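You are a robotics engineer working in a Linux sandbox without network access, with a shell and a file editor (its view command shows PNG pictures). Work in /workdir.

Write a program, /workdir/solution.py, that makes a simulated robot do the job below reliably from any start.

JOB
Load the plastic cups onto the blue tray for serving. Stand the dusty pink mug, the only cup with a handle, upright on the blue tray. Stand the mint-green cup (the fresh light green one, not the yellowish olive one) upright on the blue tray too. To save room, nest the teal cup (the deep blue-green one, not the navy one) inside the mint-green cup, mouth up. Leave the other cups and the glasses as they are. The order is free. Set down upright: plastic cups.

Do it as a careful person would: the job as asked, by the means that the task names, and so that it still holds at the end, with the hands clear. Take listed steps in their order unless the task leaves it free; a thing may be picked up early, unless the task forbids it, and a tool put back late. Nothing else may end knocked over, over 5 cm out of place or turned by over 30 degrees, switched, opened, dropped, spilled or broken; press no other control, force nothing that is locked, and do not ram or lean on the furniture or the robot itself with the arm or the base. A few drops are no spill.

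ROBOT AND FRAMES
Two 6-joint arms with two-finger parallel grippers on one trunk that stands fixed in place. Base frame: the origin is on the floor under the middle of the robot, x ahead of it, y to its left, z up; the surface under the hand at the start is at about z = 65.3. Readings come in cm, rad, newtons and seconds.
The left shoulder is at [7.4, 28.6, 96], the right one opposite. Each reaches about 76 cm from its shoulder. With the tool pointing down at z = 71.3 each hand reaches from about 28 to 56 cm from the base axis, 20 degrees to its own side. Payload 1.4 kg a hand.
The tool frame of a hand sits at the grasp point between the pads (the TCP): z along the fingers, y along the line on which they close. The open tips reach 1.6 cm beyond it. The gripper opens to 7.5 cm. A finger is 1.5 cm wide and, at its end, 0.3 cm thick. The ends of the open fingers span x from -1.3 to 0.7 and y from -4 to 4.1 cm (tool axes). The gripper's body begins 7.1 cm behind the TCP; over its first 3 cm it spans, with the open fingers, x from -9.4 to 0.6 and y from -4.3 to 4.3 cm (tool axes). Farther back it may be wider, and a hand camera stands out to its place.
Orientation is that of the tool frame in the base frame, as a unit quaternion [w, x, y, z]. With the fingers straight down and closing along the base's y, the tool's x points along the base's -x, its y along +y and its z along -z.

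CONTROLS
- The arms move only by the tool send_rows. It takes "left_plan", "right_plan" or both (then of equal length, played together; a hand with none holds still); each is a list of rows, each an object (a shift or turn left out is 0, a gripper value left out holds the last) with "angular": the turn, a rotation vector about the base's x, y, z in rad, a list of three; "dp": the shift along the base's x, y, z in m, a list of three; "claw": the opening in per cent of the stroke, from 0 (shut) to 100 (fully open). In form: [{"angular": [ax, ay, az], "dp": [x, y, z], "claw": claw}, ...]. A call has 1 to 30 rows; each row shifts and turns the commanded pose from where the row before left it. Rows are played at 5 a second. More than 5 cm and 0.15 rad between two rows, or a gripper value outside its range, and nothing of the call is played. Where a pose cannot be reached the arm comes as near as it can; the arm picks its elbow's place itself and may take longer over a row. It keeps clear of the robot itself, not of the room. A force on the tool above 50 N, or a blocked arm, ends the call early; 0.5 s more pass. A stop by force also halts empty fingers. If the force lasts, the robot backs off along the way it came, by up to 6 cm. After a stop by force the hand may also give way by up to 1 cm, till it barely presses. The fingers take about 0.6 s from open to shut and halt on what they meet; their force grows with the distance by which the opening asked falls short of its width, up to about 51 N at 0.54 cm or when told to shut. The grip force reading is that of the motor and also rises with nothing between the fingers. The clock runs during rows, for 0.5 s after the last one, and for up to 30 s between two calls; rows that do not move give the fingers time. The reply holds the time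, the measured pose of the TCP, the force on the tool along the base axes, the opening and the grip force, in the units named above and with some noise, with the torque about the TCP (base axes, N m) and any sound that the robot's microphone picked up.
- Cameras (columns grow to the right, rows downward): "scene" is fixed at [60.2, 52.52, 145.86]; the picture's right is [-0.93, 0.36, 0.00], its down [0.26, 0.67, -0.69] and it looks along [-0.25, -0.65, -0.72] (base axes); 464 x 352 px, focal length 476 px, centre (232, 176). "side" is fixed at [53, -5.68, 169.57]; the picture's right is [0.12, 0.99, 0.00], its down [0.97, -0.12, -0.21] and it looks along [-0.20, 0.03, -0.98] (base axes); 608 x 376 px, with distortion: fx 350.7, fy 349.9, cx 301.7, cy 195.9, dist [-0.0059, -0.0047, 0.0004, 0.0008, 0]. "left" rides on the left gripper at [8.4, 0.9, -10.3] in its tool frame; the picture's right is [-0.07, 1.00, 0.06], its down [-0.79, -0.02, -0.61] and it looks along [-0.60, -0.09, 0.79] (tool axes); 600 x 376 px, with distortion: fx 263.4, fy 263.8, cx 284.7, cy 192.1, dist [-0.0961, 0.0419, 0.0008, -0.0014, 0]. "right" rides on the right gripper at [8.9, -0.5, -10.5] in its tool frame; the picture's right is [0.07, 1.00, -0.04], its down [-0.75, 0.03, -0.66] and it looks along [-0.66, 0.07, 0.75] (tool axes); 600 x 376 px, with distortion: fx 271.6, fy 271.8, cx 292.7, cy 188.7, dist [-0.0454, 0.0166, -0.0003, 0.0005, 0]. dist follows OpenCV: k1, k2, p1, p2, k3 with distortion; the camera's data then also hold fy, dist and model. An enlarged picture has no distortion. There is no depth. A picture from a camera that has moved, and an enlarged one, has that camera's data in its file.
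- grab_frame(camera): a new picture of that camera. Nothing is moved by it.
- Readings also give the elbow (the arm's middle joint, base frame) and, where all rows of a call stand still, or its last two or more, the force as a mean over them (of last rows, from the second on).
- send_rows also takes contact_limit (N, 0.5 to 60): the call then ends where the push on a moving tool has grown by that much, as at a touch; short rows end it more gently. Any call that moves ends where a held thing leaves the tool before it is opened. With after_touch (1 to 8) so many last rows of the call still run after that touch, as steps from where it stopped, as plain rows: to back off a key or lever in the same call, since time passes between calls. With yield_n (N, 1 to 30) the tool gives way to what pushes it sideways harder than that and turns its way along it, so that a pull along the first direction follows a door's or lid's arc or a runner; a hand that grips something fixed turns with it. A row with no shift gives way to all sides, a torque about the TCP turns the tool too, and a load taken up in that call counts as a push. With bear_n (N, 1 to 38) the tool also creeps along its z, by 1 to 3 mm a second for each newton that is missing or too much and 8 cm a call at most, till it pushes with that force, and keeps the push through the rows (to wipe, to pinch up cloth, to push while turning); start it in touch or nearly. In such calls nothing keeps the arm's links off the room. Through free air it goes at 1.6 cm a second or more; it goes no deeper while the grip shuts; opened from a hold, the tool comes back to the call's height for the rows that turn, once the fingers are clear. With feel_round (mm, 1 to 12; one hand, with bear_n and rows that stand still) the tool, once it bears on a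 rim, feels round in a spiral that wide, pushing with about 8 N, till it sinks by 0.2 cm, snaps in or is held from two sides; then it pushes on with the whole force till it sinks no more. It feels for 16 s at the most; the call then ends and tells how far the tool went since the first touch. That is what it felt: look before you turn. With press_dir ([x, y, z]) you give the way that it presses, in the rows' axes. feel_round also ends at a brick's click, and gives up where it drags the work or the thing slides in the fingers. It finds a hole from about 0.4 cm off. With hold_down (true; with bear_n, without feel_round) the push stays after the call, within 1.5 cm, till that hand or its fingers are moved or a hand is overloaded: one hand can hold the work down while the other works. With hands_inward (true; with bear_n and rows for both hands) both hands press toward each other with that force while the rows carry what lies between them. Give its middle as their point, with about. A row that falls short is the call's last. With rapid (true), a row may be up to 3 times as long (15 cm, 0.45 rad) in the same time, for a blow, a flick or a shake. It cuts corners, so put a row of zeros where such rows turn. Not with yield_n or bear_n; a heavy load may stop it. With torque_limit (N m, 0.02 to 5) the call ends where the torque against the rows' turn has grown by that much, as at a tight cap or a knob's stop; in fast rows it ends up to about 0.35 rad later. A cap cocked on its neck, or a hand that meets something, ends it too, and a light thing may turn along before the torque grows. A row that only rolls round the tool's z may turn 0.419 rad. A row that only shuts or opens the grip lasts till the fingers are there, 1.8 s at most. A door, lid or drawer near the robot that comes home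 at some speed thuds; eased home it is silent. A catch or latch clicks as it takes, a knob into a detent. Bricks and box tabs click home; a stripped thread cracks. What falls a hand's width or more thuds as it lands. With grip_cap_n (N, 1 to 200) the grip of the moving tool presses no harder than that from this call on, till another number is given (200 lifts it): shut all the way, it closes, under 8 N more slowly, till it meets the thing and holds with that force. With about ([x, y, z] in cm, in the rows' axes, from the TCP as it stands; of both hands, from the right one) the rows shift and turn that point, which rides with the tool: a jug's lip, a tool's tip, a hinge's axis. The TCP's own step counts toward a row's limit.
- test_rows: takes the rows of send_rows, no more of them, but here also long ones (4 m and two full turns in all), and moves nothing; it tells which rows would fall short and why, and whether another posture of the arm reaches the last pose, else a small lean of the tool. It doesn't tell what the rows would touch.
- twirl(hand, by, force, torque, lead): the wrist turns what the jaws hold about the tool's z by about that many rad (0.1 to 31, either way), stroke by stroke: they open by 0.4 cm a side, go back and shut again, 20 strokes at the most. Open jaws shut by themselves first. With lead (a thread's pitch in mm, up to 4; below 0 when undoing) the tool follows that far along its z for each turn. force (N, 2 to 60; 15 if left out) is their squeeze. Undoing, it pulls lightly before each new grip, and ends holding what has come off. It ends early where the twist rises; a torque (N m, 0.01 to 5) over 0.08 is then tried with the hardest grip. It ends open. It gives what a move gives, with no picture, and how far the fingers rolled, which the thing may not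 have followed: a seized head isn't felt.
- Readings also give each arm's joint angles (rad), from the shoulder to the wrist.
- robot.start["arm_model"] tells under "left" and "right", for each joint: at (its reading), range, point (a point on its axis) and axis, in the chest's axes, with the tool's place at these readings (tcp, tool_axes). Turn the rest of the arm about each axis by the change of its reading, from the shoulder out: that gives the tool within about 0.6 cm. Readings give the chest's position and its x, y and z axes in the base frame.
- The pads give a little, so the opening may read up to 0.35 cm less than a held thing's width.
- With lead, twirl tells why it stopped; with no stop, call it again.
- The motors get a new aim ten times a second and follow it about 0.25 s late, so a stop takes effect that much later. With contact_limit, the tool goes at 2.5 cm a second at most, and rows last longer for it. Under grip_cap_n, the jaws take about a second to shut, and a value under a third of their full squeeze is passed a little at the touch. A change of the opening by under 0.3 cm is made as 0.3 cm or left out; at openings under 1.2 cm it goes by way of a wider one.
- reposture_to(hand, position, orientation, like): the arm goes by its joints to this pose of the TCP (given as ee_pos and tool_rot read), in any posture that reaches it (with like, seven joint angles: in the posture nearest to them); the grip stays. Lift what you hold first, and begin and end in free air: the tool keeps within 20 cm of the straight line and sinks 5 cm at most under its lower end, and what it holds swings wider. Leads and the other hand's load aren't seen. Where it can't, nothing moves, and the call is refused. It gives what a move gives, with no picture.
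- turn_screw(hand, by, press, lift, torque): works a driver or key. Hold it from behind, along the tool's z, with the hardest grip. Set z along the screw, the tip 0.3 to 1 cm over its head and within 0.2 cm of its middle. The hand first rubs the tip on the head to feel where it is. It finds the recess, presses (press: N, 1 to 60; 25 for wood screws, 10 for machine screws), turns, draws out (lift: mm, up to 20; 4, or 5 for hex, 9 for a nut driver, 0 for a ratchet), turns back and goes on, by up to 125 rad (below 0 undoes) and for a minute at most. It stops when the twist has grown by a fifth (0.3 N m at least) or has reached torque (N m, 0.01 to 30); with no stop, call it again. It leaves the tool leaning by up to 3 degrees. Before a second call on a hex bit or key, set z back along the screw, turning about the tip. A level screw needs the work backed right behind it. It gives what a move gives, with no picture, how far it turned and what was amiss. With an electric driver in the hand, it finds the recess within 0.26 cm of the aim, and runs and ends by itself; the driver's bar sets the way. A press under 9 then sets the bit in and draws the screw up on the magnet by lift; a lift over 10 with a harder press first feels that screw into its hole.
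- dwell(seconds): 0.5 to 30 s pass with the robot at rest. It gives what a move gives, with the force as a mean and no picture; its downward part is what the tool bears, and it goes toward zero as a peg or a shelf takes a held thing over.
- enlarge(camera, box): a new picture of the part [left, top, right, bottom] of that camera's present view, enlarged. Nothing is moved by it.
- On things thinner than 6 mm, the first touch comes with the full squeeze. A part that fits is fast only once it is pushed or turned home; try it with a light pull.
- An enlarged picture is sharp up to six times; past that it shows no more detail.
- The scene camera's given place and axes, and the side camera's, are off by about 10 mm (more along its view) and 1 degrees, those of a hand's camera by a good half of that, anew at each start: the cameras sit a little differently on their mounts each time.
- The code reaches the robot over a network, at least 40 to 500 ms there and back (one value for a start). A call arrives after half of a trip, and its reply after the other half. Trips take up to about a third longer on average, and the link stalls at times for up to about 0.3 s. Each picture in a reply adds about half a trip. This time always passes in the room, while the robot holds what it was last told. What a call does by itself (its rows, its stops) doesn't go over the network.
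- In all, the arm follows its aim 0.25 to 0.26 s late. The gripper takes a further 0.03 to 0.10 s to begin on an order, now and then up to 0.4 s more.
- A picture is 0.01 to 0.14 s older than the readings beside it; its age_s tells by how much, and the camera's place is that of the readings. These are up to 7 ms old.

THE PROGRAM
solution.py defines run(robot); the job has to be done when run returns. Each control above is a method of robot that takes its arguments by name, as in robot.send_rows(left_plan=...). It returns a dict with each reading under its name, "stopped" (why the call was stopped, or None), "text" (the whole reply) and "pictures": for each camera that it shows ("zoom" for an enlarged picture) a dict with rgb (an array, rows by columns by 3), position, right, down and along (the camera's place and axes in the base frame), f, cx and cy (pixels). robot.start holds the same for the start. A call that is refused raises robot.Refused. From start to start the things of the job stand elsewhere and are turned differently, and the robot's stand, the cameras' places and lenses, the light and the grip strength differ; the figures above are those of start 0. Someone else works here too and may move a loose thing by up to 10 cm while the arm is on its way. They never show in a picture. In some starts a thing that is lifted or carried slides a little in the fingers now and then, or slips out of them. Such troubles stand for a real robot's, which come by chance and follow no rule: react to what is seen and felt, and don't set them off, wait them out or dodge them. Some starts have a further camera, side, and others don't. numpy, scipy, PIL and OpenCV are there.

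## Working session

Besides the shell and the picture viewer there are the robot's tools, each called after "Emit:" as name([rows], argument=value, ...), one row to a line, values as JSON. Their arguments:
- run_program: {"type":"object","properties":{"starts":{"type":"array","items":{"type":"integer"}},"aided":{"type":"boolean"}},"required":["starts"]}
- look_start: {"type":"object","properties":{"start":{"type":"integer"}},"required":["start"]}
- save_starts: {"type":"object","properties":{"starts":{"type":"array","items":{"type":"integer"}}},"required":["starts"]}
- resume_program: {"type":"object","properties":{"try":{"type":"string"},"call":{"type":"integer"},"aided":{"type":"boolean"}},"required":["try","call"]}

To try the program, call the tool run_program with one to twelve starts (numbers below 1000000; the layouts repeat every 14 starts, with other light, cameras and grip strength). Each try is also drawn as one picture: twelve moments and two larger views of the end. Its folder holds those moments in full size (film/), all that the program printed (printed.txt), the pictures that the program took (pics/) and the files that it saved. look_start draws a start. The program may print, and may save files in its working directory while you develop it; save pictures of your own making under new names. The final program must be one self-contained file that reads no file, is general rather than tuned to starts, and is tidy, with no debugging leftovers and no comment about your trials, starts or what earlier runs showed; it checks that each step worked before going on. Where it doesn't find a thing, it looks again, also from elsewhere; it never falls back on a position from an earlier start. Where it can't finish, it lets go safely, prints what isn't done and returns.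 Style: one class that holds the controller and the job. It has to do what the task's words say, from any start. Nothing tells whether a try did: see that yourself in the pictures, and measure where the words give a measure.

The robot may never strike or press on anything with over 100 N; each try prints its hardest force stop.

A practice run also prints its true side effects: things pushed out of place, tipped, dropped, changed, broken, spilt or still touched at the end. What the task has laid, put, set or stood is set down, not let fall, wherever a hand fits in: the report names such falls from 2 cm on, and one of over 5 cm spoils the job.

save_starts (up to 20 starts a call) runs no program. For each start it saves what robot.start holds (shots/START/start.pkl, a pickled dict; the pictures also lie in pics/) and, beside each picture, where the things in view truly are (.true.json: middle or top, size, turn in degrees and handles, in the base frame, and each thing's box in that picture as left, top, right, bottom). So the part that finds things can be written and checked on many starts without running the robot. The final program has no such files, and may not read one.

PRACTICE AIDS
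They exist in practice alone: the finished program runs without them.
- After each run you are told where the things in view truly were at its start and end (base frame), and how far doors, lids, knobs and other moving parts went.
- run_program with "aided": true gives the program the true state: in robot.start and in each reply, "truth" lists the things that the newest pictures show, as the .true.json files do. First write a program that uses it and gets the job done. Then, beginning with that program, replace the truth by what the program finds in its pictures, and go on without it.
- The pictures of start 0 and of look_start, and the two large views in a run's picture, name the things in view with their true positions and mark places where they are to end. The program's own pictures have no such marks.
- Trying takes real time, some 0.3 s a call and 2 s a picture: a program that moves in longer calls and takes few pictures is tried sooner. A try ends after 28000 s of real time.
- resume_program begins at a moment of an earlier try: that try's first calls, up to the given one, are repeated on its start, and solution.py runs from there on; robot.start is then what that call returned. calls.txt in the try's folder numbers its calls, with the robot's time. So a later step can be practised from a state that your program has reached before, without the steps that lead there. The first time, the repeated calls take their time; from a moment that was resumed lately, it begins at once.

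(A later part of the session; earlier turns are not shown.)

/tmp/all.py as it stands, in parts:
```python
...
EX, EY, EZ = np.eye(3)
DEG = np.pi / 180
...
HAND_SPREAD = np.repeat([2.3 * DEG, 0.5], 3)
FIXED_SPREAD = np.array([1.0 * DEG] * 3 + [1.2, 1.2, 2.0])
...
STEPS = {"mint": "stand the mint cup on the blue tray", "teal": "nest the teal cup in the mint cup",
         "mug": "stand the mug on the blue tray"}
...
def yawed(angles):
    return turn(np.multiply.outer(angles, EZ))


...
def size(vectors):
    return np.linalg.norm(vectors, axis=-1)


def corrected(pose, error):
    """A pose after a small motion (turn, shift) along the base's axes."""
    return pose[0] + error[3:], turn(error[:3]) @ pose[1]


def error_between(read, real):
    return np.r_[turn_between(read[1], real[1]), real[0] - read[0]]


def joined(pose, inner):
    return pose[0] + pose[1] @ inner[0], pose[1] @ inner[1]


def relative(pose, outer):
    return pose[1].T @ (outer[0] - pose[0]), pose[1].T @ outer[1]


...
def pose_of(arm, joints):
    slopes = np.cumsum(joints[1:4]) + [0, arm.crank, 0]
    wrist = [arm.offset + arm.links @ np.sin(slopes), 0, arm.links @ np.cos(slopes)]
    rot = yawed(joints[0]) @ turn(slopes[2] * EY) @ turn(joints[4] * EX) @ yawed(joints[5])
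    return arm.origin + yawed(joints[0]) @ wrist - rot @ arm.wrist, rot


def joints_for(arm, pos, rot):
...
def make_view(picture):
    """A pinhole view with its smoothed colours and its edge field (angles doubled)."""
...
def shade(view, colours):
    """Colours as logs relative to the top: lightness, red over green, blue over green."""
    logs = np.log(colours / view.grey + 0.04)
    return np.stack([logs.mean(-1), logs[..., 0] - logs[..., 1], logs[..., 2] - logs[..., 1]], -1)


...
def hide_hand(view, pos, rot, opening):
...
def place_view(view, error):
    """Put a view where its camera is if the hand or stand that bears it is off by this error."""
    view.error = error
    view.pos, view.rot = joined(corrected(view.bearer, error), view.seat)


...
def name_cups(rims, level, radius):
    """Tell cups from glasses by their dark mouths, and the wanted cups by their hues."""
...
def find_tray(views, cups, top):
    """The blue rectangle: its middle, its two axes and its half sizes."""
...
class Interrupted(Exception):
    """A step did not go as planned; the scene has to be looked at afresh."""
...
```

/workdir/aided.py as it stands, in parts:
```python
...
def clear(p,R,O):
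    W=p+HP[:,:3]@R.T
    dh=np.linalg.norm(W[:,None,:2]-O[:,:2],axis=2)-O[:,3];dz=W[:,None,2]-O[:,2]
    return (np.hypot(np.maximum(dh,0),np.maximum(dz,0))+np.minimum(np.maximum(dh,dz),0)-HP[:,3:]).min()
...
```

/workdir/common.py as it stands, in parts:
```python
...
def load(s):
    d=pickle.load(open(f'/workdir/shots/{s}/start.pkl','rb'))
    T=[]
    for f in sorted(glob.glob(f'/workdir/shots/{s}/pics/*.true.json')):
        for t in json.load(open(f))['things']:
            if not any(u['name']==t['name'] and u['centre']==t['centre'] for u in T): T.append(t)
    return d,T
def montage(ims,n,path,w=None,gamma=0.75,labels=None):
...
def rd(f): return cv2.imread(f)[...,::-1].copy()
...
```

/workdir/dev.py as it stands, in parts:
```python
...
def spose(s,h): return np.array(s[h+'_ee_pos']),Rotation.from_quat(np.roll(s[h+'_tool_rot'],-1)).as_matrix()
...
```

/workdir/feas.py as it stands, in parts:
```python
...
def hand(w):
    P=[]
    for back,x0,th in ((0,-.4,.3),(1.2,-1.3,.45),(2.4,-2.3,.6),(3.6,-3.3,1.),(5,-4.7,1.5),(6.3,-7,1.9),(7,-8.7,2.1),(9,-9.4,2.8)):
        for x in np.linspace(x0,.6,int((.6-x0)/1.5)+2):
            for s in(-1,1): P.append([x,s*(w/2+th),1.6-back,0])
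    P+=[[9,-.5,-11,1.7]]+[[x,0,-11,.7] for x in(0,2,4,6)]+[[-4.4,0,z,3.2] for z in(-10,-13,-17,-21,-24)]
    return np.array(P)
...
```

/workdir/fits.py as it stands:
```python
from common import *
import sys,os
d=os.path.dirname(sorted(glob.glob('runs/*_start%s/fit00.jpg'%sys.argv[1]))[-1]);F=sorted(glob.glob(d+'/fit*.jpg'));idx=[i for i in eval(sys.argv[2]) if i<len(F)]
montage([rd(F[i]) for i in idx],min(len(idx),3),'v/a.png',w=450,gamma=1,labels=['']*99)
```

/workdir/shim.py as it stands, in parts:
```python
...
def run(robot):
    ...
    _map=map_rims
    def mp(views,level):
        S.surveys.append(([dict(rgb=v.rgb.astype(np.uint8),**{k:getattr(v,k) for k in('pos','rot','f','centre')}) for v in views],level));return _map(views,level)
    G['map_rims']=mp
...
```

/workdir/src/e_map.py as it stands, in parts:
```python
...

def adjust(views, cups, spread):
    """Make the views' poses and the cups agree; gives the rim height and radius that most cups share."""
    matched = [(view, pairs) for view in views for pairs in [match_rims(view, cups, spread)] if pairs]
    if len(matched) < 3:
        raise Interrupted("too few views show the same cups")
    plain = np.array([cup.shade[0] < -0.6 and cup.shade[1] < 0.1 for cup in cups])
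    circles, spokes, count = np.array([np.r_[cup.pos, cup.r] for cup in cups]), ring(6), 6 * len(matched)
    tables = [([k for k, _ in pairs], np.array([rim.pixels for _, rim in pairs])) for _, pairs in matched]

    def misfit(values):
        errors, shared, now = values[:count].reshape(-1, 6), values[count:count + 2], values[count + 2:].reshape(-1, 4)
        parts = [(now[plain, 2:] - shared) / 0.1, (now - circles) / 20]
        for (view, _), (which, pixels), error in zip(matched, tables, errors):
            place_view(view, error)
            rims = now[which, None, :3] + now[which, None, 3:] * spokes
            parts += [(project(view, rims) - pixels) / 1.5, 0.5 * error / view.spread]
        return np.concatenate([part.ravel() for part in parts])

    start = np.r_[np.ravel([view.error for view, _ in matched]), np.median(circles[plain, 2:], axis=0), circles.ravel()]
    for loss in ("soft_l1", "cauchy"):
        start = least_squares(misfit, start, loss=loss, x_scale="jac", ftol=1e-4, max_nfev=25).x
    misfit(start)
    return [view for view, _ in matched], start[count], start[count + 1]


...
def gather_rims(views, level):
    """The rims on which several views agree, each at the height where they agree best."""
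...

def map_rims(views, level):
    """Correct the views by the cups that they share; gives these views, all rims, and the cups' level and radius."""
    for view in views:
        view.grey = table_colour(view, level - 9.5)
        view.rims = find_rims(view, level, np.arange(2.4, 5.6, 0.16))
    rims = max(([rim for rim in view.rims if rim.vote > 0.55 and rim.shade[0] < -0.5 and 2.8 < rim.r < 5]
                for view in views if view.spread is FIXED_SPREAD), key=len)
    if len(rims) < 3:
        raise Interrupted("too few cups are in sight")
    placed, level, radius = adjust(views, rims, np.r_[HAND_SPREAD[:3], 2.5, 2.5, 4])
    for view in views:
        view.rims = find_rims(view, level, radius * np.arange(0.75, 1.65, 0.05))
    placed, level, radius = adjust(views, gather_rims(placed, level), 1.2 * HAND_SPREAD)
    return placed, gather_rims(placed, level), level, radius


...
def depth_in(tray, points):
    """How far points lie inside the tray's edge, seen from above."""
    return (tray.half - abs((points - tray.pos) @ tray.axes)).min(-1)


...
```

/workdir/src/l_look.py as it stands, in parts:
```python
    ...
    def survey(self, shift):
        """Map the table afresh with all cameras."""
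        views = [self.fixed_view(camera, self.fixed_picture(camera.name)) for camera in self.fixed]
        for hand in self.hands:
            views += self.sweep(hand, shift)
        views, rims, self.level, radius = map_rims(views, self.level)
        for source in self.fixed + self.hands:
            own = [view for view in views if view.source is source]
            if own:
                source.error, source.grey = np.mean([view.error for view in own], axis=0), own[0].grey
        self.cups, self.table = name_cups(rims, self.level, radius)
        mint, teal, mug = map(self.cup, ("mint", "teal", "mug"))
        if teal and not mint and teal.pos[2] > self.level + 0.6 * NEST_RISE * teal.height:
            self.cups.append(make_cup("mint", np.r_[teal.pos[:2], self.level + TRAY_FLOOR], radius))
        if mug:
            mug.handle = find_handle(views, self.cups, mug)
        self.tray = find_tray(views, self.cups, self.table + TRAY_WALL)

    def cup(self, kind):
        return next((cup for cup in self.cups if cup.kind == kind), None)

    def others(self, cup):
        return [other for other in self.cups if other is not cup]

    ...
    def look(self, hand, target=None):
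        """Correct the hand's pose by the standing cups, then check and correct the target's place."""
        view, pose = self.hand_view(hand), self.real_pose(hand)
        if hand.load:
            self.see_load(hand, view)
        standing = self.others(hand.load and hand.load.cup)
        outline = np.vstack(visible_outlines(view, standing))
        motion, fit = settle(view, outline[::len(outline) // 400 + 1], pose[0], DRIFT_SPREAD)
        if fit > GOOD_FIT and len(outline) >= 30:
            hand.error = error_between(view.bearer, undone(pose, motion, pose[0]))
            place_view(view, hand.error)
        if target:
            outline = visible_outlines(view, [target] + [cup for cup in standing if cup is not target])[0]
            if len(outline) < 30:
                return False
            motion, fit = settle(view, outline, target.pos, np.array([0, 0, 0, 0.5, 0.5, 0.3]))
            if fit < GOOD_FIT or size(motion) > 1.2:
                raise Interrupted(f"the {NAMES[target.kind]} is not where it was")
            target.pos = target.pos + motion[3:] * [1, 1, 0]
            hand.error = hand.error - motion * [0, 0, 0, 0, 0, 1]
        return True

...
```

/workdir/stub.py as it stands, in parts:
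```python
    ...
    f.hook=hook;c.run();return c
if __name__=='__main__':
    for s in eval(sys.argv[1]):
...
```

```bash
cd /workdir && export OMP_NUM_THREADS=1 && python fits.py 175 "[14,15,16,23,24,32]" && grep -c . runs/025_start175/out.txt; grep -A12 "^  carry to" runs/025_start175/out.txt | grep "fit look\|carry" | cut -c1-100 | head -60; cat dev.py; cat common.py
```

```text
527
  carry to [50.  11.5 76.1]
    fit look 212 0.79 [ 0.8 -0.8  0. ] [-0.34, 0.53, -0.28]
    fit look 260 0.76 [-0.6 -0.1  0.4] [-0.21, 0.11, -0.17]
  carry to [50.  11.5 78.9]
    fit look 161 0.42 [-0.6  3.6  0.3] [-1.03, -0.04, 0.61]
    fit look 174 0.44 [-0.5  3.6  0. ] [-1.02, -0.03, 0.59]
    fit look 54 0.57 [-0.  0.  0.] [-1.68, -0.15, 0.29]
  carry to [50.2 11.1 78.7]
    fit look 331 0.37 [-0.   2.8  0.7] [-1.37, 0.45, 0.3]
    fit look 346 0.38 [-0.1  2.6  0.3] [-1.43, 0.47, 0.28]
    fit look 56 0.59 [-0.  0.  0.] [-1.95, 0.17, 0.55]
  carry to [50.4 11.3 78.4]
    fit look 329 0.35 [-0.5  3.   1.6] [-1.42, 0.36, 0.4]
    fit look 325 0.36 [-0.5  3.   1.4] [-1.37, 0.27, 0.4]
    fit look 54 0.61 [ 0.  0. -0.] [-2.1, -0.07, 0.78]
  carry to [50.3 10.9 78.6]
    fit look 359 0.34 [-0.8  3.2  0.5] [-1.27, 0.27, 0.52]
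    fit look 391 0.39 [-0.8  3.1  0. ] [-1.42, 0.09, 0.48]
    fit look 52 0.57 [ 0. -0. -0.] [-2.05, -0.06, 0.48]
  carry to [50.5 11.1 78.6]
    fit look 166 0.45 [-0.5  1.   1.2] [-2.04, 0.23, 0.44]
    fit look 192 0.42 [-0.4  1.7  1.3] [-1.93, 0.3, 0.23]
    fit look 59 0.61 [ 0.  0. -0.] [-2.28, 0.07, 0.44]
  carry to None
    fit look 135 0.73 [ 0.  -0.2 -0.3] [0.13, -0.08, -0.05]
  carry to [50.3 11.1 78.7]
    fit look 347 0.22 [ 1.1  3.3 -1.4] [-0.08, -0.03, 0.81]
    fit look 364 0.20 [ 0.8  2.5 -0.7] [-0.31, 0.27, 0.73]
    fit look 65 0.48 [0. 0. 0.] [-2.44, -0.05, 0.6]
  carry to [50.3 10.9 78.7]
    fit look 204 0.42 [-0.3  2.3  0.8] [-1.65, 0.34, 0.64]
    fit look 227 0.43 [-0.8  2.6  0.7] [-1.68, 0.28, 0.71]
    fit look 59 0.56 [ 0. -0. -0.] [-2.18, 0.16, 0.54]
  carry to [50.5 10.9 78.5]
    fit look 390 0.35 [-0.6  1.5  1.4] [-2.01, 0.15, 0.65]
    fit look 219 0.39 [-0.5  1.9  1.5] [-1.9, 0.19, 0.44]
    fit look 64 0.61 [-0.  0. -0.] [-2.42, 0.05, 0.38]
  carry to [50.5 11.  78.5]
    fit look 319 0.40 [-0.   3.   0.2] [-1.5, 0.02, 0.65]
    fit look 336 0.40 [-0.2  3.3  0.1] [-1.46, 0.08, 0.52]
    fit look 67 0.57 [-0.  0.  0.] [-2.14, -0.05, 0.49]
from common import *
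SRC=''.join(open(f).read() for f in sorted(glob.glob('/workdir/src/*.py')));open('/tmp/all.py','w').write(SRC);exec(compile(SRC,'/tmp/all.py','exec'))
np.set_printoptions(precision=2,suppress=True,linewidth=170)
def und(pic):
    if 'dist' not in pic: return pic
    K=np.array([[pic['f'],0,pic['cx']-.5],[0,pic['fy'],pic['cy']-.5],[0,0,1]]);K2=K.copy();K2[1,1]=pic['f']
    return dict(pic,rgb=cv2.undistort(pic['rgb'],K,np.array(pic['dist']),None,K2))
def dots(im,uv,c=(255,255,0)):
    for u in np.clip(uv,-99,9999): cv2.circle(im,tuple(int(x) for x in np.round(u)),0,c)
def spose(s,h): return np.array(s[h+'_ee_pos']),Rotation.from_quat(np.roll(s[h+'_tool_rot'],-1)).as_matrix()
def seat_of(L,h):
    E=[e for e in L['log'] if e['tag'] in('open','view') and e['cam']==h];V=[make_view(e['pic']) for e in E];v=V[-1];s=E[-1]['state']
    v.pos,v.rot=relative(spose(s,h),(v.pos,v.rot));v.field=np.mean([u.field for u in V],0)
    x,q=settle(v,finger_outline(s[h+'_gripper_width']),np.zeros(3),np.r_[[.6*DEG]*3,[.6]*3]);return undone((v.pos,v.rot),x,0)
def tcups(T,glass=False):
    o=[]
    for k,t in enumerate(T):
        if 'cup' in t['name'] or t['name']=='mug' or (glass and 'glass' in t['name']):
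            kd={0:'mug',2:'mint',3:'teal'}.get(k,'glass' if 'glass' in t['name'] else 'cup');o.append(make_cup(kd,rim(t)[0],rim(t)[1]/SHAPES.get(kd,SHAPES['cup'])[0],t['size'][2]))
    return o
def views_of(L,cams=('scene','side','right','left')):
    V=[];seats={h:seat_of(L,h) for h in('right','left')}
    for e in L['log']:
        if e['cam'] not in cams or e['tag']=='open': continue
        v=make_view(e['pic']);v.cam=e['cam'];v.raw=e['pic']['rgb']
        if e['tag']=='fixed': v.bearer=(v.pos,v.rot);v.seat=(np.zeros(3),np.eye(3));v.spread=FIXED_SPREAD;place_view(v,np.zeros(6))
        else: v.bearer=spose(e['state'],e['cam']);v.seat=seats[e['cam']];v.spread=HAND_SPREAD;place_view(v,np.zeros(6));hide_hand(v,*v.bearer,0)
        V.append(v)
    return V
import pickle, json, glob, numpy as np, cv2
def load(s):
    d=pickle.load(open(f'/workdir/shots/{s}/start.pkl','rb'))
    T=[]
    for f in sorted(glob.glob(f'/workdir/shots/{s}/pics/*.true.json')):
        for t in json.load(open(f))['things']:
            if not any(u['name']==t['name'] and u['centre']==t['centre'] for u in T): T.append(t)
    return d,T
def montage(ims,n,path,w=None,gamma=0.75,labels=None):
    out=[]
    H=max(i.shape[0] for i in ims);W=max(i.shape[1] for i in ims)
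    for k,im in enumerate(ims):
        c=np.zeros((H,W,3),np.uint8);c[:im.shape[0],:im.shape[1]]=(255*(im/255.)**gamma).astype(np.uint8)[...,::-1]
        if w: c=cv2.resize(c,(w,int(H*w/W)),interpolation=cv2.INTER_AREA)
        cv2.putText(c,str(labels[k] if labels else k),(3,16),0,.55,(0,255,255),1);out.append(c)
    while len(out)%n: out.append(out[0]*0)
    cv2.imwrite(path,np.vstack([np.hstack(out[i:i+n]) for i in range(0,len(out),n)]))
def rd(f): return cv2.imread(f)[...,::-1].copy()
def rim(t):
    c=np.array(t['centre'][:2]+[t['foot_top_z'][1]])
    if t['name']=='mug':
        a=np.radians(t['yaw']);c[:2]-=(t['size'][0]-t['size'][1]*1.025)/2*np.array([np.cos(a),np.sin(a)])
    return c,t['size'][1]/2
def alltruth(s):
    import os
    s%=14;T=[]
    src=[load(k)[1] for k in range(s,200,14) if os.path.exists(f'/workdir/shots/{k}')]
    src+=[pickle.load(open(f,'rb'))['truth'] for f in glob.glob(f'/workdir/runs/00[34]_start{s}/log.pkl')]
    for l in src:
        for t in l:
            if not any(u['name']==t['name'] and u['centre']==t['centre'] for u in T): T.append(t)
    return T
```

View /workdir/v/a.png

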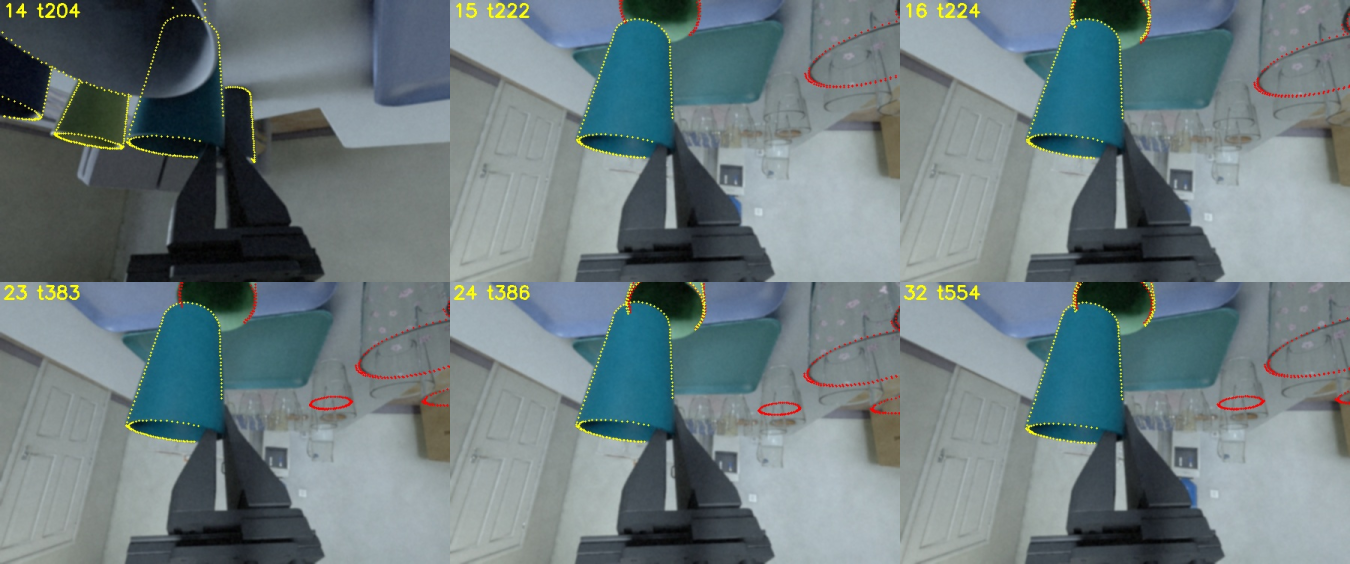

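```bash
cd /workdir && export OMP_NUM_THREADS=1 && cat > t14.py <<'EOF'
from dev import *
res={k:[] for k in('base','joint','tool','yaw0','mix')}
for f in sorted(glob.glob('runs/02[1-5]_*/looks.pkl')):
    if '175' in f: continue
    L=[pickle.loads(e[0]) for e in pickle.load(open(f,'rb'))]
    for i in range(1,len(L)-2):
        h0,h1,h3=L[i-1][0],L[i][0],L[i+2][0]
        if not(h0.name==h1.name==h3.name and h1.load): continue
        p0,p1,p3=(spose(L[j][3],h1.name) for j in(i-1,i,i+1))
        if size(p0[0]-p1[0])<10 or size(p3[0]-p1[0])>8: continue
        real0=corrected(p0,h1.error);real=corrected(p3,h3.error);arm=h1.arm
        q0,q3=joints_for(arm,*p0),joints_for(arm,*p3);Y=yawed(q3[0]-q0[0])
        P=dict(base=corrected(p3,h1.error),joint=pose_of(arm,q3+joints_for(arm,*real0)-q0),tool=joined(p3,relative(p0,real0)),yaw0=corrected(p3,np.r_[Y@h1.error[:3],Y@h1.error[3:]]))
        E={k:error_between(v,real) for k,v in P.items()};E['mix']=(E['base']+E['joint'])/2
        for k in E: res[k].append(np.r_[size(E[k][:3])/DEG,size(E[k][3:])])
for k,v in res.items(): print(k,len(v),np.mean(v,0),np.percentile(v,90,axis=0),np.max(v,0))
EOF
python t14.py
```

```text
base 48 [1.81 0.71] [2.77 1.28] [6.3 1.7]
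joint 48 [1.28 0.86] [2.34 1.43] [3.41 2.31]
tool 48 [1.96 0.87] [4.32 1.42] [6.86 3.23]
yaw0 48 [1.38 0.77] [2.24 1.31] [5.32 1.75]
mix 48 [1.36 0.75] [2.15 1.21] [4.82 1.92]
```

```bash
cd /workdir && export OMP_NUM_THREADS=1 && python - <<'EOF'
import re
p='src/l_look.py';s=open(p).read()
s=s.replace("standing = self.others(hand.load and hand.load.cup)\n","standing = [cup for cup in self.others(hand.load and hand.load.cup) if cup.kind != \"glass\"]\n")
open(p,'w').write(s)
EOF
cat > replay.py <<'EOF'
from dev import *
import dev,sys
class R(CupLoader):
    def __init__(c): pass
    def enlarged(c,n): return c.pic
rec=[];_s=settle
def st(v,o,p,s):
    x,q=_s(v,o,p,s);rec.append((len(o),q,x));return x,q
dev.settle=st
def replay(e):
    c=R();h,c.cups,t,c.state=pickle.loads(e[0]);c.pic=e[1];rec.clear()
    try: r=c.look(h,t)
    except Interrupted as x: r=str(x)
    return c,h,t,r
if __name__=='__main__':
  for f in sorted(glob.glob('runs/%s/looks.pkl'%sys.argv[1])):
    L=pickle.load(open(f,'rb'))[:60];out=[];Q=[];G=[]
    for i,e in enumerate(L):
        c,h,t,r=replay(e);k=2 if h.load else 0
        if len(rec)>k and rec[k][0]>=30: G.append(rec[k][1])
        if len(rec)>k+1 and r is True: Q.append(rec[k+1][1])
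        if r is not True or rec[k][1]<.5 and rec[k][0]>=30: out.append((i+2,t and t.kind,bool(h.load),r is True,[(n,round(float(q),2),round(float(size(x[3:])),1)) for n,q,x in rec[k:]]))
    print(f[5:-10],'gen %.2f/%.2f tgt %.2f/%.2f'%(min(G),np.mean(G),min(Q),np.mean(Q)),out,flush=True)
EOF
(python replay.py '025_*' > /tmp/r1.txt &  python replay.py '02[34]_*' > /tmp/r2.txt; wait); cat /tmp/r1.txt /tmp/r2.txt | cut -c1-500
```

```text
025_start156 gen 0.58/0.74 tgt 0.61/0.82 [(27, 'mug', False, False, [(0, 0.0, 0.0)])]
025_start160 gen 0.31/0.68 tgt 0.66/0.82 [(22, 'mug', False, False, [(86, 0.89, 0.5)]), (27, None, True, True, [(48, 0.31, 0.8)]), (28, None, True, True, [(46, 0.32, 0.5)])]
025_start161 gen 0.68/0.76 tgt 0.63/0.80 [(16, 'mint', True, False, [(90, 0.78, 0.5)])]
025_start163 gen 0.39/0.67 tgt 0.62/0.79 [(23, 'mug', False, False, [(390, 0.39, 0.2), (191, 0.28, 1.9)]), (24, 'teal', False, False, [(0, 0.0, 0.0)]), (25, 'teal', False, False, [(17, 0.66, 2.7)]), (29, 'mint', True, False, [(0, 0.0, 0.0)]), (30, 'mint', True, False, [(0, 0.0, 0.0)]), (31, 'mint', True, False, [(0, 0.0, 0.0)]), (32, 'mint', True, False, [(0, 0.0, 0.0)]), (33, 'mint', True, False, [(0, 0.0, 0.0)]), (35, 'mug', False, False, [(374, 0.78, 0.6)]), (42, 'teal', False, False, [(271, 
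025_start164 gen 0.60/0.71 tgt 0.69/0.78 [(22, 'mug', False, False, [(262, 0.72, 0.6)])]
025_start166 gen 0.57/0.69 tgt 0.64/0.82 []
025_start175 gen 0.58/0.69 tgt 0.67/0.81 []
023_start35 gen 0.60/0.76 tgt 0.57/0.81 []
023_start44 gen 0.56/0.72 tgt 0.60/0.77 [(21, 'mug', False, False, [(0, 0.0, 0.0)]), (23, 'mug', False, False, [(0, 0.0, 0.0)])]
024_start140 gen 0.61/0.72 tgt 0.66/0.81 []
024_start141 gen 0.66/0.73 tgt 0.66/0.80 []
024_start143 gen 0.64/0.73 tgt 0.67/0.79 []
024_start144 gen 0.67/0.76 tgt 0.64/0.80 []
024_start145 gen 0.60/0.73 tgt 0.68/0.81 []
024_start148 gen 0.47/0.74 tgt 0.68/0.79 [(15, 'mint', True, False, [(273, 0.56, 0.8), (40, 0.1, 0.4)]), (22, 'mint', True, True, [(378, 0.47, 1.4), (80, 0.79, 0.4)])]
024_start151 gen 0.58/0.73 tgt 0.61/0.80 []
024_start153 gen 0.52/0.71 tgt 0.70/0.79 []
```

```bash
cd /workdir && export OMP_NUM_THREADS=1 && python - <<'EOF'
from common import *
F=['runs/025_start161/fit%02d.jpg'%i for i in(16,17,18)]+['runs/024_start148/fit%02d.jpg'%i for i in(14,15,22)]
montage([rd(f) for f in F],3,'v/a.png',w=450,gamma=1,labels=['']*9)
EOF
grep "NEST\|PLAN" runs/025_start161/out.txt runs/024_start148/out.txt | cut -c1-150
```

```text
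runs/025_start161/out.txt:PLAN mint l hd-84 t10 gap3.3 room0.98
runs/025_start161/out.txt:PLAN teal r hd-60 t30 gap3.1 room0.63
runs/025_start161/out.txt:  NEST true [ 0.6  0.5 11.1] est-true [-0.7, -0.53, 0.44] hd 7 side 1.0
runs/025_start161/out.txt:  NEST true [ 0.9  0.3 10.5] est-true [-0.47, 0.05, 0.22] hd 7 side 1.0
runs/025_start161/out.txt:  NEST true [ 0.4  0.2 10.4] est-true [-0.22, -0.1, -0.3] hd 7 side 1.0
runs/025_start161/out.txt:  NEST true [0.3 0.2 9.9] est-true [-0.07, -0.05, -0.32] hd 7 side 1.0
runs/025_start161/out.txt:  NEST true [-0.1 -0.3  7.7] est-true [-0.08, 0.16, -0.25] hd 7 side 1.0
runs/025_start161/out.txt:PLAN mug l hd-108 t10 gap3.4 room0.92
runs/024_start148/out.txt:PLAN mint l hd-90 t10 gap3.1 room0.73
runs/024_start148/out.txt:PLAN teal l hd-138 t10 gap4.4 room0.61
runs/024_start148/out.txt:  NEST true [-2.5  1.3  9.2] est-true [1.51, -1.14, 0.01] hd -13 side -1.0
runs/024_start148/out.txt:PLAN teal l hd-144 t10 gap4.0 room0.61
runs/024_start148/out.txt:  NEST true [-1.3  1.5  9.4] est-true [0.79, -1.08, 0.71] hd -1 side -1.0
runs/024_start148/out.txt:  NEST true [0.  0.1 9.6] est-true [-0.11, -0.06, 0.34] hd -0 side -1.0
runs/024_start148/out.txt:  NEST true [0.  0.1 9.9] est-true [0.04, -0.01, -0.14] hd -0 side -1.0
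runs/024_start148/out.txt:  NEST true [-0.1  0.   9.8] est-true [0.14, 0.01, -0.29] hd 0 side -1.0
runs/024_start148/out.txt:  NEST true [ 0.4 -0.4 11.5] est-true [0.18, 0.14, -0.22] hd 0 side -1.0
runs/024_start148/out.txt:  NEST true [ 0.  -0.2 10.6] est-true [0.13, 0.19, -0.32] hd 0 side -1.0
runs/024_start148/out.txt:  NEST true [-0.1 -0.1 10.1] est-true [0.13, 0.08, -0.32] hd 0 side -1.0
runs/024_start148/out.txt:  NEST true [ 0.1 -0.2  9.7] est-true [0.22, 0.14, -0.31] hd 1 side -1.0
runs/024_start148/out.txt:  NEST true [-0.1  0.   7.6] est-true [-0.06, -0.07, -0.27] hd 1 side -1.0
runs/024_start148/out.txt:PLAN mug r hd-42 t10 gap2.9 room1.09
```

View /workdir/v/a.png

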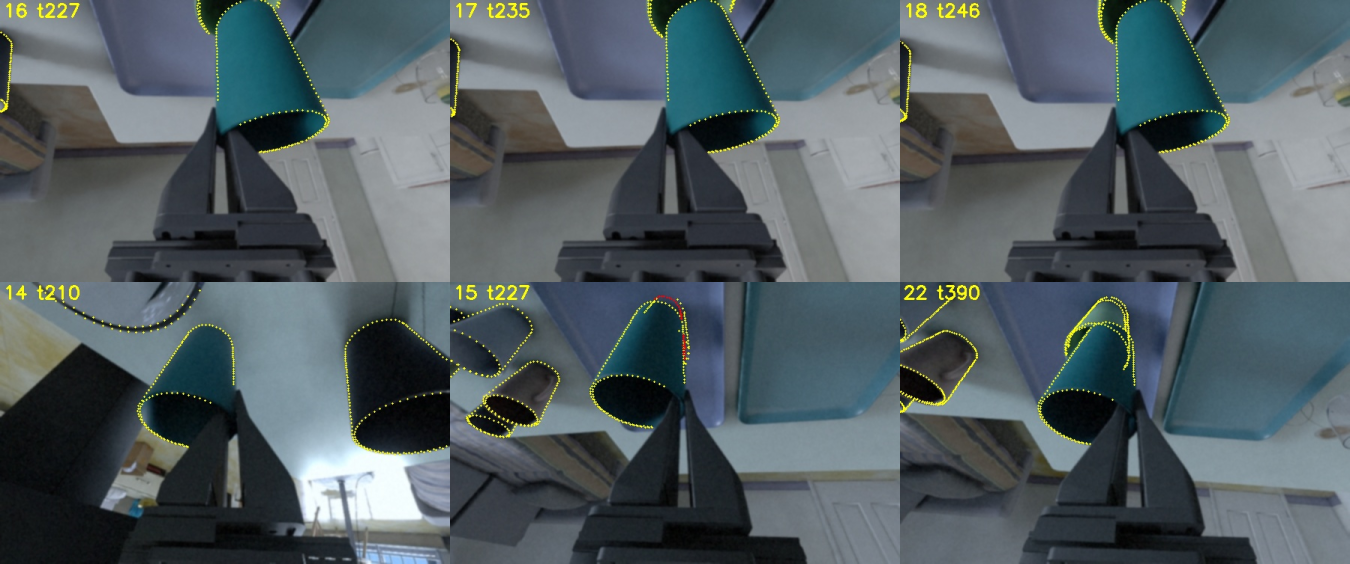

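```bash
cd /workdir && export OMP_NUM_THREADS=1 && cp -r src src_bak3 && python - <<'EOF'
def sub(p,*pairs):
    s=open(p).read()
    for a,b in pairs:
        assert s.count(a)==1,(p,a,s.count(a));s=s.replace(a,b)
    open(p,'w').write(s)
sub('src/e_map.py',
("def adjust(views, cups, spread):","def adjust(views, cups, tray, spread):"),
("    plain = np.array([cup.shade[0] < -0.6 and cup.shade[1] < 0.1 for cup in cups])\n",
 "    plain = np.array([cup.shade[0] < -0.6 and cup.shade[1] < 0.1 and not (tray and depth_in(tray, cup.pos) > 0)\n                      for cup in cups])\n    if not plain.any():\n        raise Interrupted(\"no plain cup is in sight\")\n"),
("def map_rims(views, level):","def map_rims(views, level, tray):"),
("adjust(views, rims, np.r_","adjust(views, rims, tray, np.r_"),
("gather_rims(placed, level), 1.2","gather_rims(placed, level), tray, 1.2"))
sub('src/l_look.py',("map_rims(views, self.level)","map_rims(views, self.level, self.tray)"))
sub('shim.py',("def mp(views,level):","def mp(views,level,tray):"),
("S.surveys.append(([dict(rgb=v.rgb.astype(np.uint8),**{k:getattr(v,k) for k in('pos','rot','f','centre')}) for v in views],level));return _map(views,level)",
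 "S.surveys.append(([dict(rgb=v.rgb.round().astype(np.uint8),cam=v.source.name,**{k:getattr(v,k) for k in('pos','rot','f','centre','bearer','seat','error')}) for v in views],level,tray,S.truth));return _map(views,level,tray)"))
EOF
cat t9.py | head -30; ls -la runs/025_start163/surveys.pkl; df -h /workdir | tail -1; du -sh runs
```

```text
from dev import *
for f in sorted(glob.glob('/tmp/map??.pkl')):
    P,R,z,r,T=pickle.load(open(f,'rb'))
    for v in P: v.rgb=cv2.GaussianBlur(v.raw.astype(np.float32),(0,0),1)
    cups,table=name_cups(R,z,r);K={c.kind:c for c in cups};C=tcups(T);off=np.mean([K[c.kind].pos-c.pos for c in C[:3]],0)
    tr=find_tray(P,cups,table+.21*(z-table));h=find_handle(P,cups,K['mug']);g=level_grid(tr.pos[2],1);b=[]
    for v in P:
        s,ok=bare_shades(v,g,cups);d=depth_in(tr,g);i=ok&(d>1.5);o=ok&(d<-1.5)&(d>-8)
        if i.sum()>50:b.append([*np.percentile(blueness(s[i]),[2,50]),np.percentile(blueness(s[o]),98),np.median(s[i][:,0])])
    print(f[8:10],[round(float(size(K[c.kind].pos-c.pos-off)),1) for c in C[:3]],tr.pos[:2]-off[:2]-T[1]['centre'][:2],np.sort(tr.half*2)-T[1]['size'][:2],round((np.arctan2(*tr.axes[1::-1,0])/DEG-T[1]['yaw']+45)%90-45),'handle',round((np.arctan2(h[0,1],h[0,0])/DEG-T[0]['yaw']+180)%360-180),np.min(b,0),np.max(b,0))
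-rw-r--r-- 1 agent agent 51738847 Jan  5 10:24 runs/025_start163/surveys.pkl
/dev/vda        252G  4.7G   77G   6% /
3.1G	runs
```

```bash
cd /workdir && export OMP_NUM_THREADS=1 && cat > t15.py <<'EOF'
from dev import *
import sys
for d in sorted(glob.glob('runs/'+sys.argv[1])):
    S=pickle.load(open(d+'/surveys.pkl','rb'));L=pickle.load(open(d+'/looks.pkl','rb'));seat=pickle.loads(L[0][0])[0].seat;T0=L[0][3];T1=L[-1][2];del L
    print(d,'true level',T0[2]['foot_top_z'],'end teal',T1[3]['centre'],T1[3]['foot_top_z'])
    tray=None
    for vs,level in S[:5]:
        V=[]
        for k,e in enumerate(vs):
            v=make_view(dict(rgb=e['rgb'],right=e['rot'][:,0],down=e['rot'][:,1],along=e['rot'][:,2],position=e['pos'],f=e['f'],cx=e['centre'][0]+.5,cy=e['centre'][1]+.5))
            if k<len(vs)-8: v.bearer=(v.pos,v.rot);v.seat=(np.zeros(3),np.eye(3));v.spread=FIXED_SPREAD
            else: v.seat=seat;v.bearer=joined((v.pos,v.rot),relative(seat,(np.zeros(3),np.eye(3))));v.spread=HAND_SPREAD;hide_hand(v,*v.bearer,0)
            place_view(v,np.zeros(6));V.append(v)
        try: P,rims,lv,r=map_rims(V,level,tray)
        except Interrupted as e: print(e);continue
        cups,table=name_cups(rims,lv,r);tray=find_tray(P,cups,table+2)
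        print(' lv %.1f'%lv,[(c.kind,c.pos-lv*EZ) for c in cups if c.kind in STEPS],[c.kind for c in cups if c.kind!='glass' and c.kind not in STEPS],flush=True)
EOF
(python t15.py '025_start16[34]' > /tmp/r1.txt & python t15.py '025_start1[56][016]' > /tmp/r2.txt; wait); cat /tmp/r1.txt /tmp/r2.txt
```

```text
runs/025_start163 true level [68.3, 78.1] end teal [51.3, 23.1, 80.9] [75.8, 86.0]
 lv 77.6 [('teal', array([26.27, -1.5 , -0.1 ])), ('mint', array([45.38,  0.79, -0.3 ])), ('mug', array([64.18, -0.9 ,  0.5 ]))] ['navy', 'cup', 'cup', 'cup', 'olive']
 lv 78.6 [('mug', array([65.34, -7.67,  0.5 ])), ('teal', array([51.88, 20.86,  1.9 ]))] ['cup', 'navy', 'cup', 'cup', 'olive']
 lv 79.4 [('mug', array([66.88, 12.69,  0.1 ])), ('teal', array([51.57, 20.41,  2.1 ]))] ['navy', 'cup', 'cup', 'cup', 'olive']
 lv 78.7 [('mug', array([67.56, 13.08, -0.3 ])), ('teal', array([51.9 , 20.97,  1.3 ]))] ['cup', 'cup', 'navy', 'cup', 'olive']
 lv 78.6 [('mug', array([68.32, 13.66, -0.1 ])), ('teal', array([52.51, 22.04,  1.1 ]))] ['cup', 'cup', 'cup', 'navy', 'olive']
runs/025_start164 true level [68.5, 78.1] end teal [54.8, 14.3, 76.6] [71.8, 81.4]
 lv 78.9 [('mug', array([68.45, -7.52,  0.9 ])), ('mint', array([41.01, -7.09, -0.1 ])), ('teal', array([49.52, -4.72, -0.3 ]))] ['navy', 'cup', 'cup', 'olive']
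 lv 78.5 [('mug', array([62.64,  5.92,  1.1 ])), ('teal', array([55.05, 14.11,  2.9 ]))] ['cup', 'navy', 'cup', 'cup', 'olive']
runs/025_start156 true level [72.3, 82.6] end teal [52.4, 20.7, 81.0] [75.9, 86.2]
 lv 82.9 [('teal', array([30.12, -6.06,  0.1 ])), ('mint', array([46.51,  0.02,  0.1 ])), ('mug', array([75.1, -5.3,  0.5]))] ['navy', 'cup', 'cup', 'cup', 'olive']
 lv 82.4 [('mug', array([62.88, 11.88,  0.9 ])), ('teal', array([53.29, 21.9 ,  3.7 ]))] ['navy', 'cup', 'cup', 'cup', 'olive']
runs/025_start160 true level [67.1, 76.1] end teal [52.2, 11.5, 74.7] [70.3, 79.2]
 lv 76.5 [('teal', array([29.01, -8.51,  0.1 ])), ('mug', array([66.12, -9.61,  1.5 ])), ('mint', array([47.7 , -8.88,  0.1 ]))] ['cup', 'cup', 'navy', 'cup', 'olive']
 lv 76.2 [('mug', array([61.03,  4.28,  1.7 ])), ('teal', array([52.8 , 11.99,  3.1 ]))] ['cup', 'cup', 'cup', 'navy', 'olive']
runs/025_start161 true level [66.7, 75.9] end teal [49.6, 9.1, 74.5] [69.9, 79.1]
 lv 75.7 [('mug', array([22.84, -1.7 ,  0.3 ])), ('mint', array([37.32, -5.57, -0.1 ])), ('teal', array([ 51.31, -15.23,   0.1 ]))] ['cup', 'cup', 'cup', 'navy', 'olive']
 lv 75.4 [('mug', array([57.35, 10.47,  1.5 ])), ('teal', array([50.11,  8.3 ,  3.7 ]))] ['cup', 'cup', 'cup', 'navy', 'olive']
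runs/025_start166 true level [75.1, 85.2] end teal [49.9, 16.0, 83.9] [78.8, 88.9]
 lv 85.1 [('mug', array([ 56.22, -13.8 ,   0.9 ])), ('teal', array([23.14, -1.55,  0.1 ])), ('mint', array([40.32, -4.41, -0.1 ]))] ['cup', 'cup', 'olive', 'navy', 'cup']
 lv 84.9 [('mug', array([48.02,  5.59,  1.1 ])), ('teal', array([50.56, 15.95,  3.7 ]))] ['cup', 'olive', 'navy', 'cup', 'cup']
```

```bash
cd /workdir && export OMP_NUM_THREADS=1 && sed -e "s/\[c.kind for c in cups if c.kind!='glass' and c.kind not in STEPS\]/'\\\\n   ',[(c.kind,(c.pos-lv*EZ).round(1).tolist(),round(float(q.r),2)) for c,q in zip(cups,rims) if c.kind!='glass'],'\\\\n',np.array([np.r_[v.error[:3]\/DEG,v.error[3:]] for v in P]).round(1).tolist()/; s/S\[:5\]/S[:2]/" t15.py > t16.py && python t16.py 025_start163; python - <<'EOF'
from common import *
for t in load(9)[1]:
    if 'cup' in t['name'] or 'mug' in t['name']: print(t['name'],t['centre'],t['foot_top_z'],t['size'])
S=pickle.load(open('runs/025_start163/surveys.pkl','rb'))
montage([e['rgb'] for e in S[1][0]],3,'v/a.png',w=480)
EOF
```

```text
runs/025_start163 true level [68.3, 78.1] end teal [51.3, 23.1, 80.9] [75.8, 86.0]
 lv 77.6 [('teal', array([26.27, -1.5 , -0.1 ])), ('mint', array([45.38,  0.79, -0.3 ])), ('mug', array([64.18, -0.9 ,  0.5 ]))] 
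    [('teal', [26.3, -1.5, -0.1], 3.43), ('mint', [45.4, 0.8, -0.3], 3.24), ('mug', [64.2, -0.9, 0.5], 3.94), ('navy', [50.8, -12.3, 0.1], 3.39), ('cup', [42.7, -8.1, -0.1], 3.4), ('cup', [67.7, -16.6, 0.1], 3.37), ('cup', [52.1, -3.0, -0.3], 3.31), ('olive', [54.2, -22.4, 0.5], 3.25)] 
 [[-1.9, 0.1, -0.6, 2.0, -1.6, 3.2], [-0.0, -4.4, -0.5, -0.1, 0.1, 1.1], [2.2, -1.8, -0.3, -0.4, 0.6, 0.2], [2.7, -2.4, -0.5, -0.7, 0.5, 0.4], [1.6, -4.2, -0.3, -0.1, 0.0, 0.8], [-3.3, 1.1, 0.8, 0.1, -0.4, -1.4], [-2.8, 1.7, 0.6, 0.4, -0.3, -0.6], [-3.3, 1.1, 0.6, 0.1, -0.2, -0.9], [-3.4, 2.0, 0.2, 0.4, 0.1, -0.3]]
 lv 78.6 [('mug', array([65.34, -7.67,  0.5 ])), ('teal', array([51.88, 20.86,  1.9 ]))] 
    [('mug', [65.3, -7.7, 0.5], 3.81), ('cup', [42.7, -8.4, -0.3], 3.34), ('navy', [50.6, -12.6, 0.1], 3.31), ('cup', [51.9, -3.4, -0.5], 3.29), ('teal', [51.9, 20.9, 1.9], 3.23), ('cup', [67.0, -16.9, 0.3], 3.27), ('olive', [53.8, -22.4, 0.5], 3.25)] 
 [[-0.5, -0.2, -0.1, -0.6, 1.2, -0.8], [-2.0, -1.7, -0.2, 0.3, -0.2, 0.1], [-0.3, -0.7, -0.2, -0.8, -0.1, -0.4], [0.5, 0.7, -0.4, -0.3, -0.1, -0.2], [-0.8, -1.7, -0.3, 0.3, -0.4, -0.2], [-2.7, -0.2, -0.2, -0.4, -0.2, -0.3], [-2.5, 0.9, -0.3, 0.1, 0.4, 0.6], [-2.6, 0.8, -0.7, 0.2, 0.3, 0.2], [-2.3, 0.8, -0.8, 0.4, 0.2, 0.6]]
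mug [62.1, 1.5, 73.7] [68.3, 79.1] [12.0, 8.5, 10.8]
mint plastic cup [45.1, 2.6, 73.2] [68.3, 78.1] [7.2, 7.0, 9.7]
plastic cup [26.3, 0.5, 73.2] [68.3, 78.1] [7.2, 7.0, 9.7]
plastic cup [42.4, -6.1, 73.2] [68.3, 78.1] [7.2, 7.0, 9.7]
pale grey plastic cup [51.7, -1.1, 73.2] [68.3, 78.1] [7.2, 7.0, 9.7]
olive plastic cup [53.7, -20.1, 73.2] [68.3, 78.1] [7.2, 7.0, 9.7]
navy plastic cup [50.4, -10.2, 73.2] [68.3, 78.1] [7.2, 7.0, 9.7]
```

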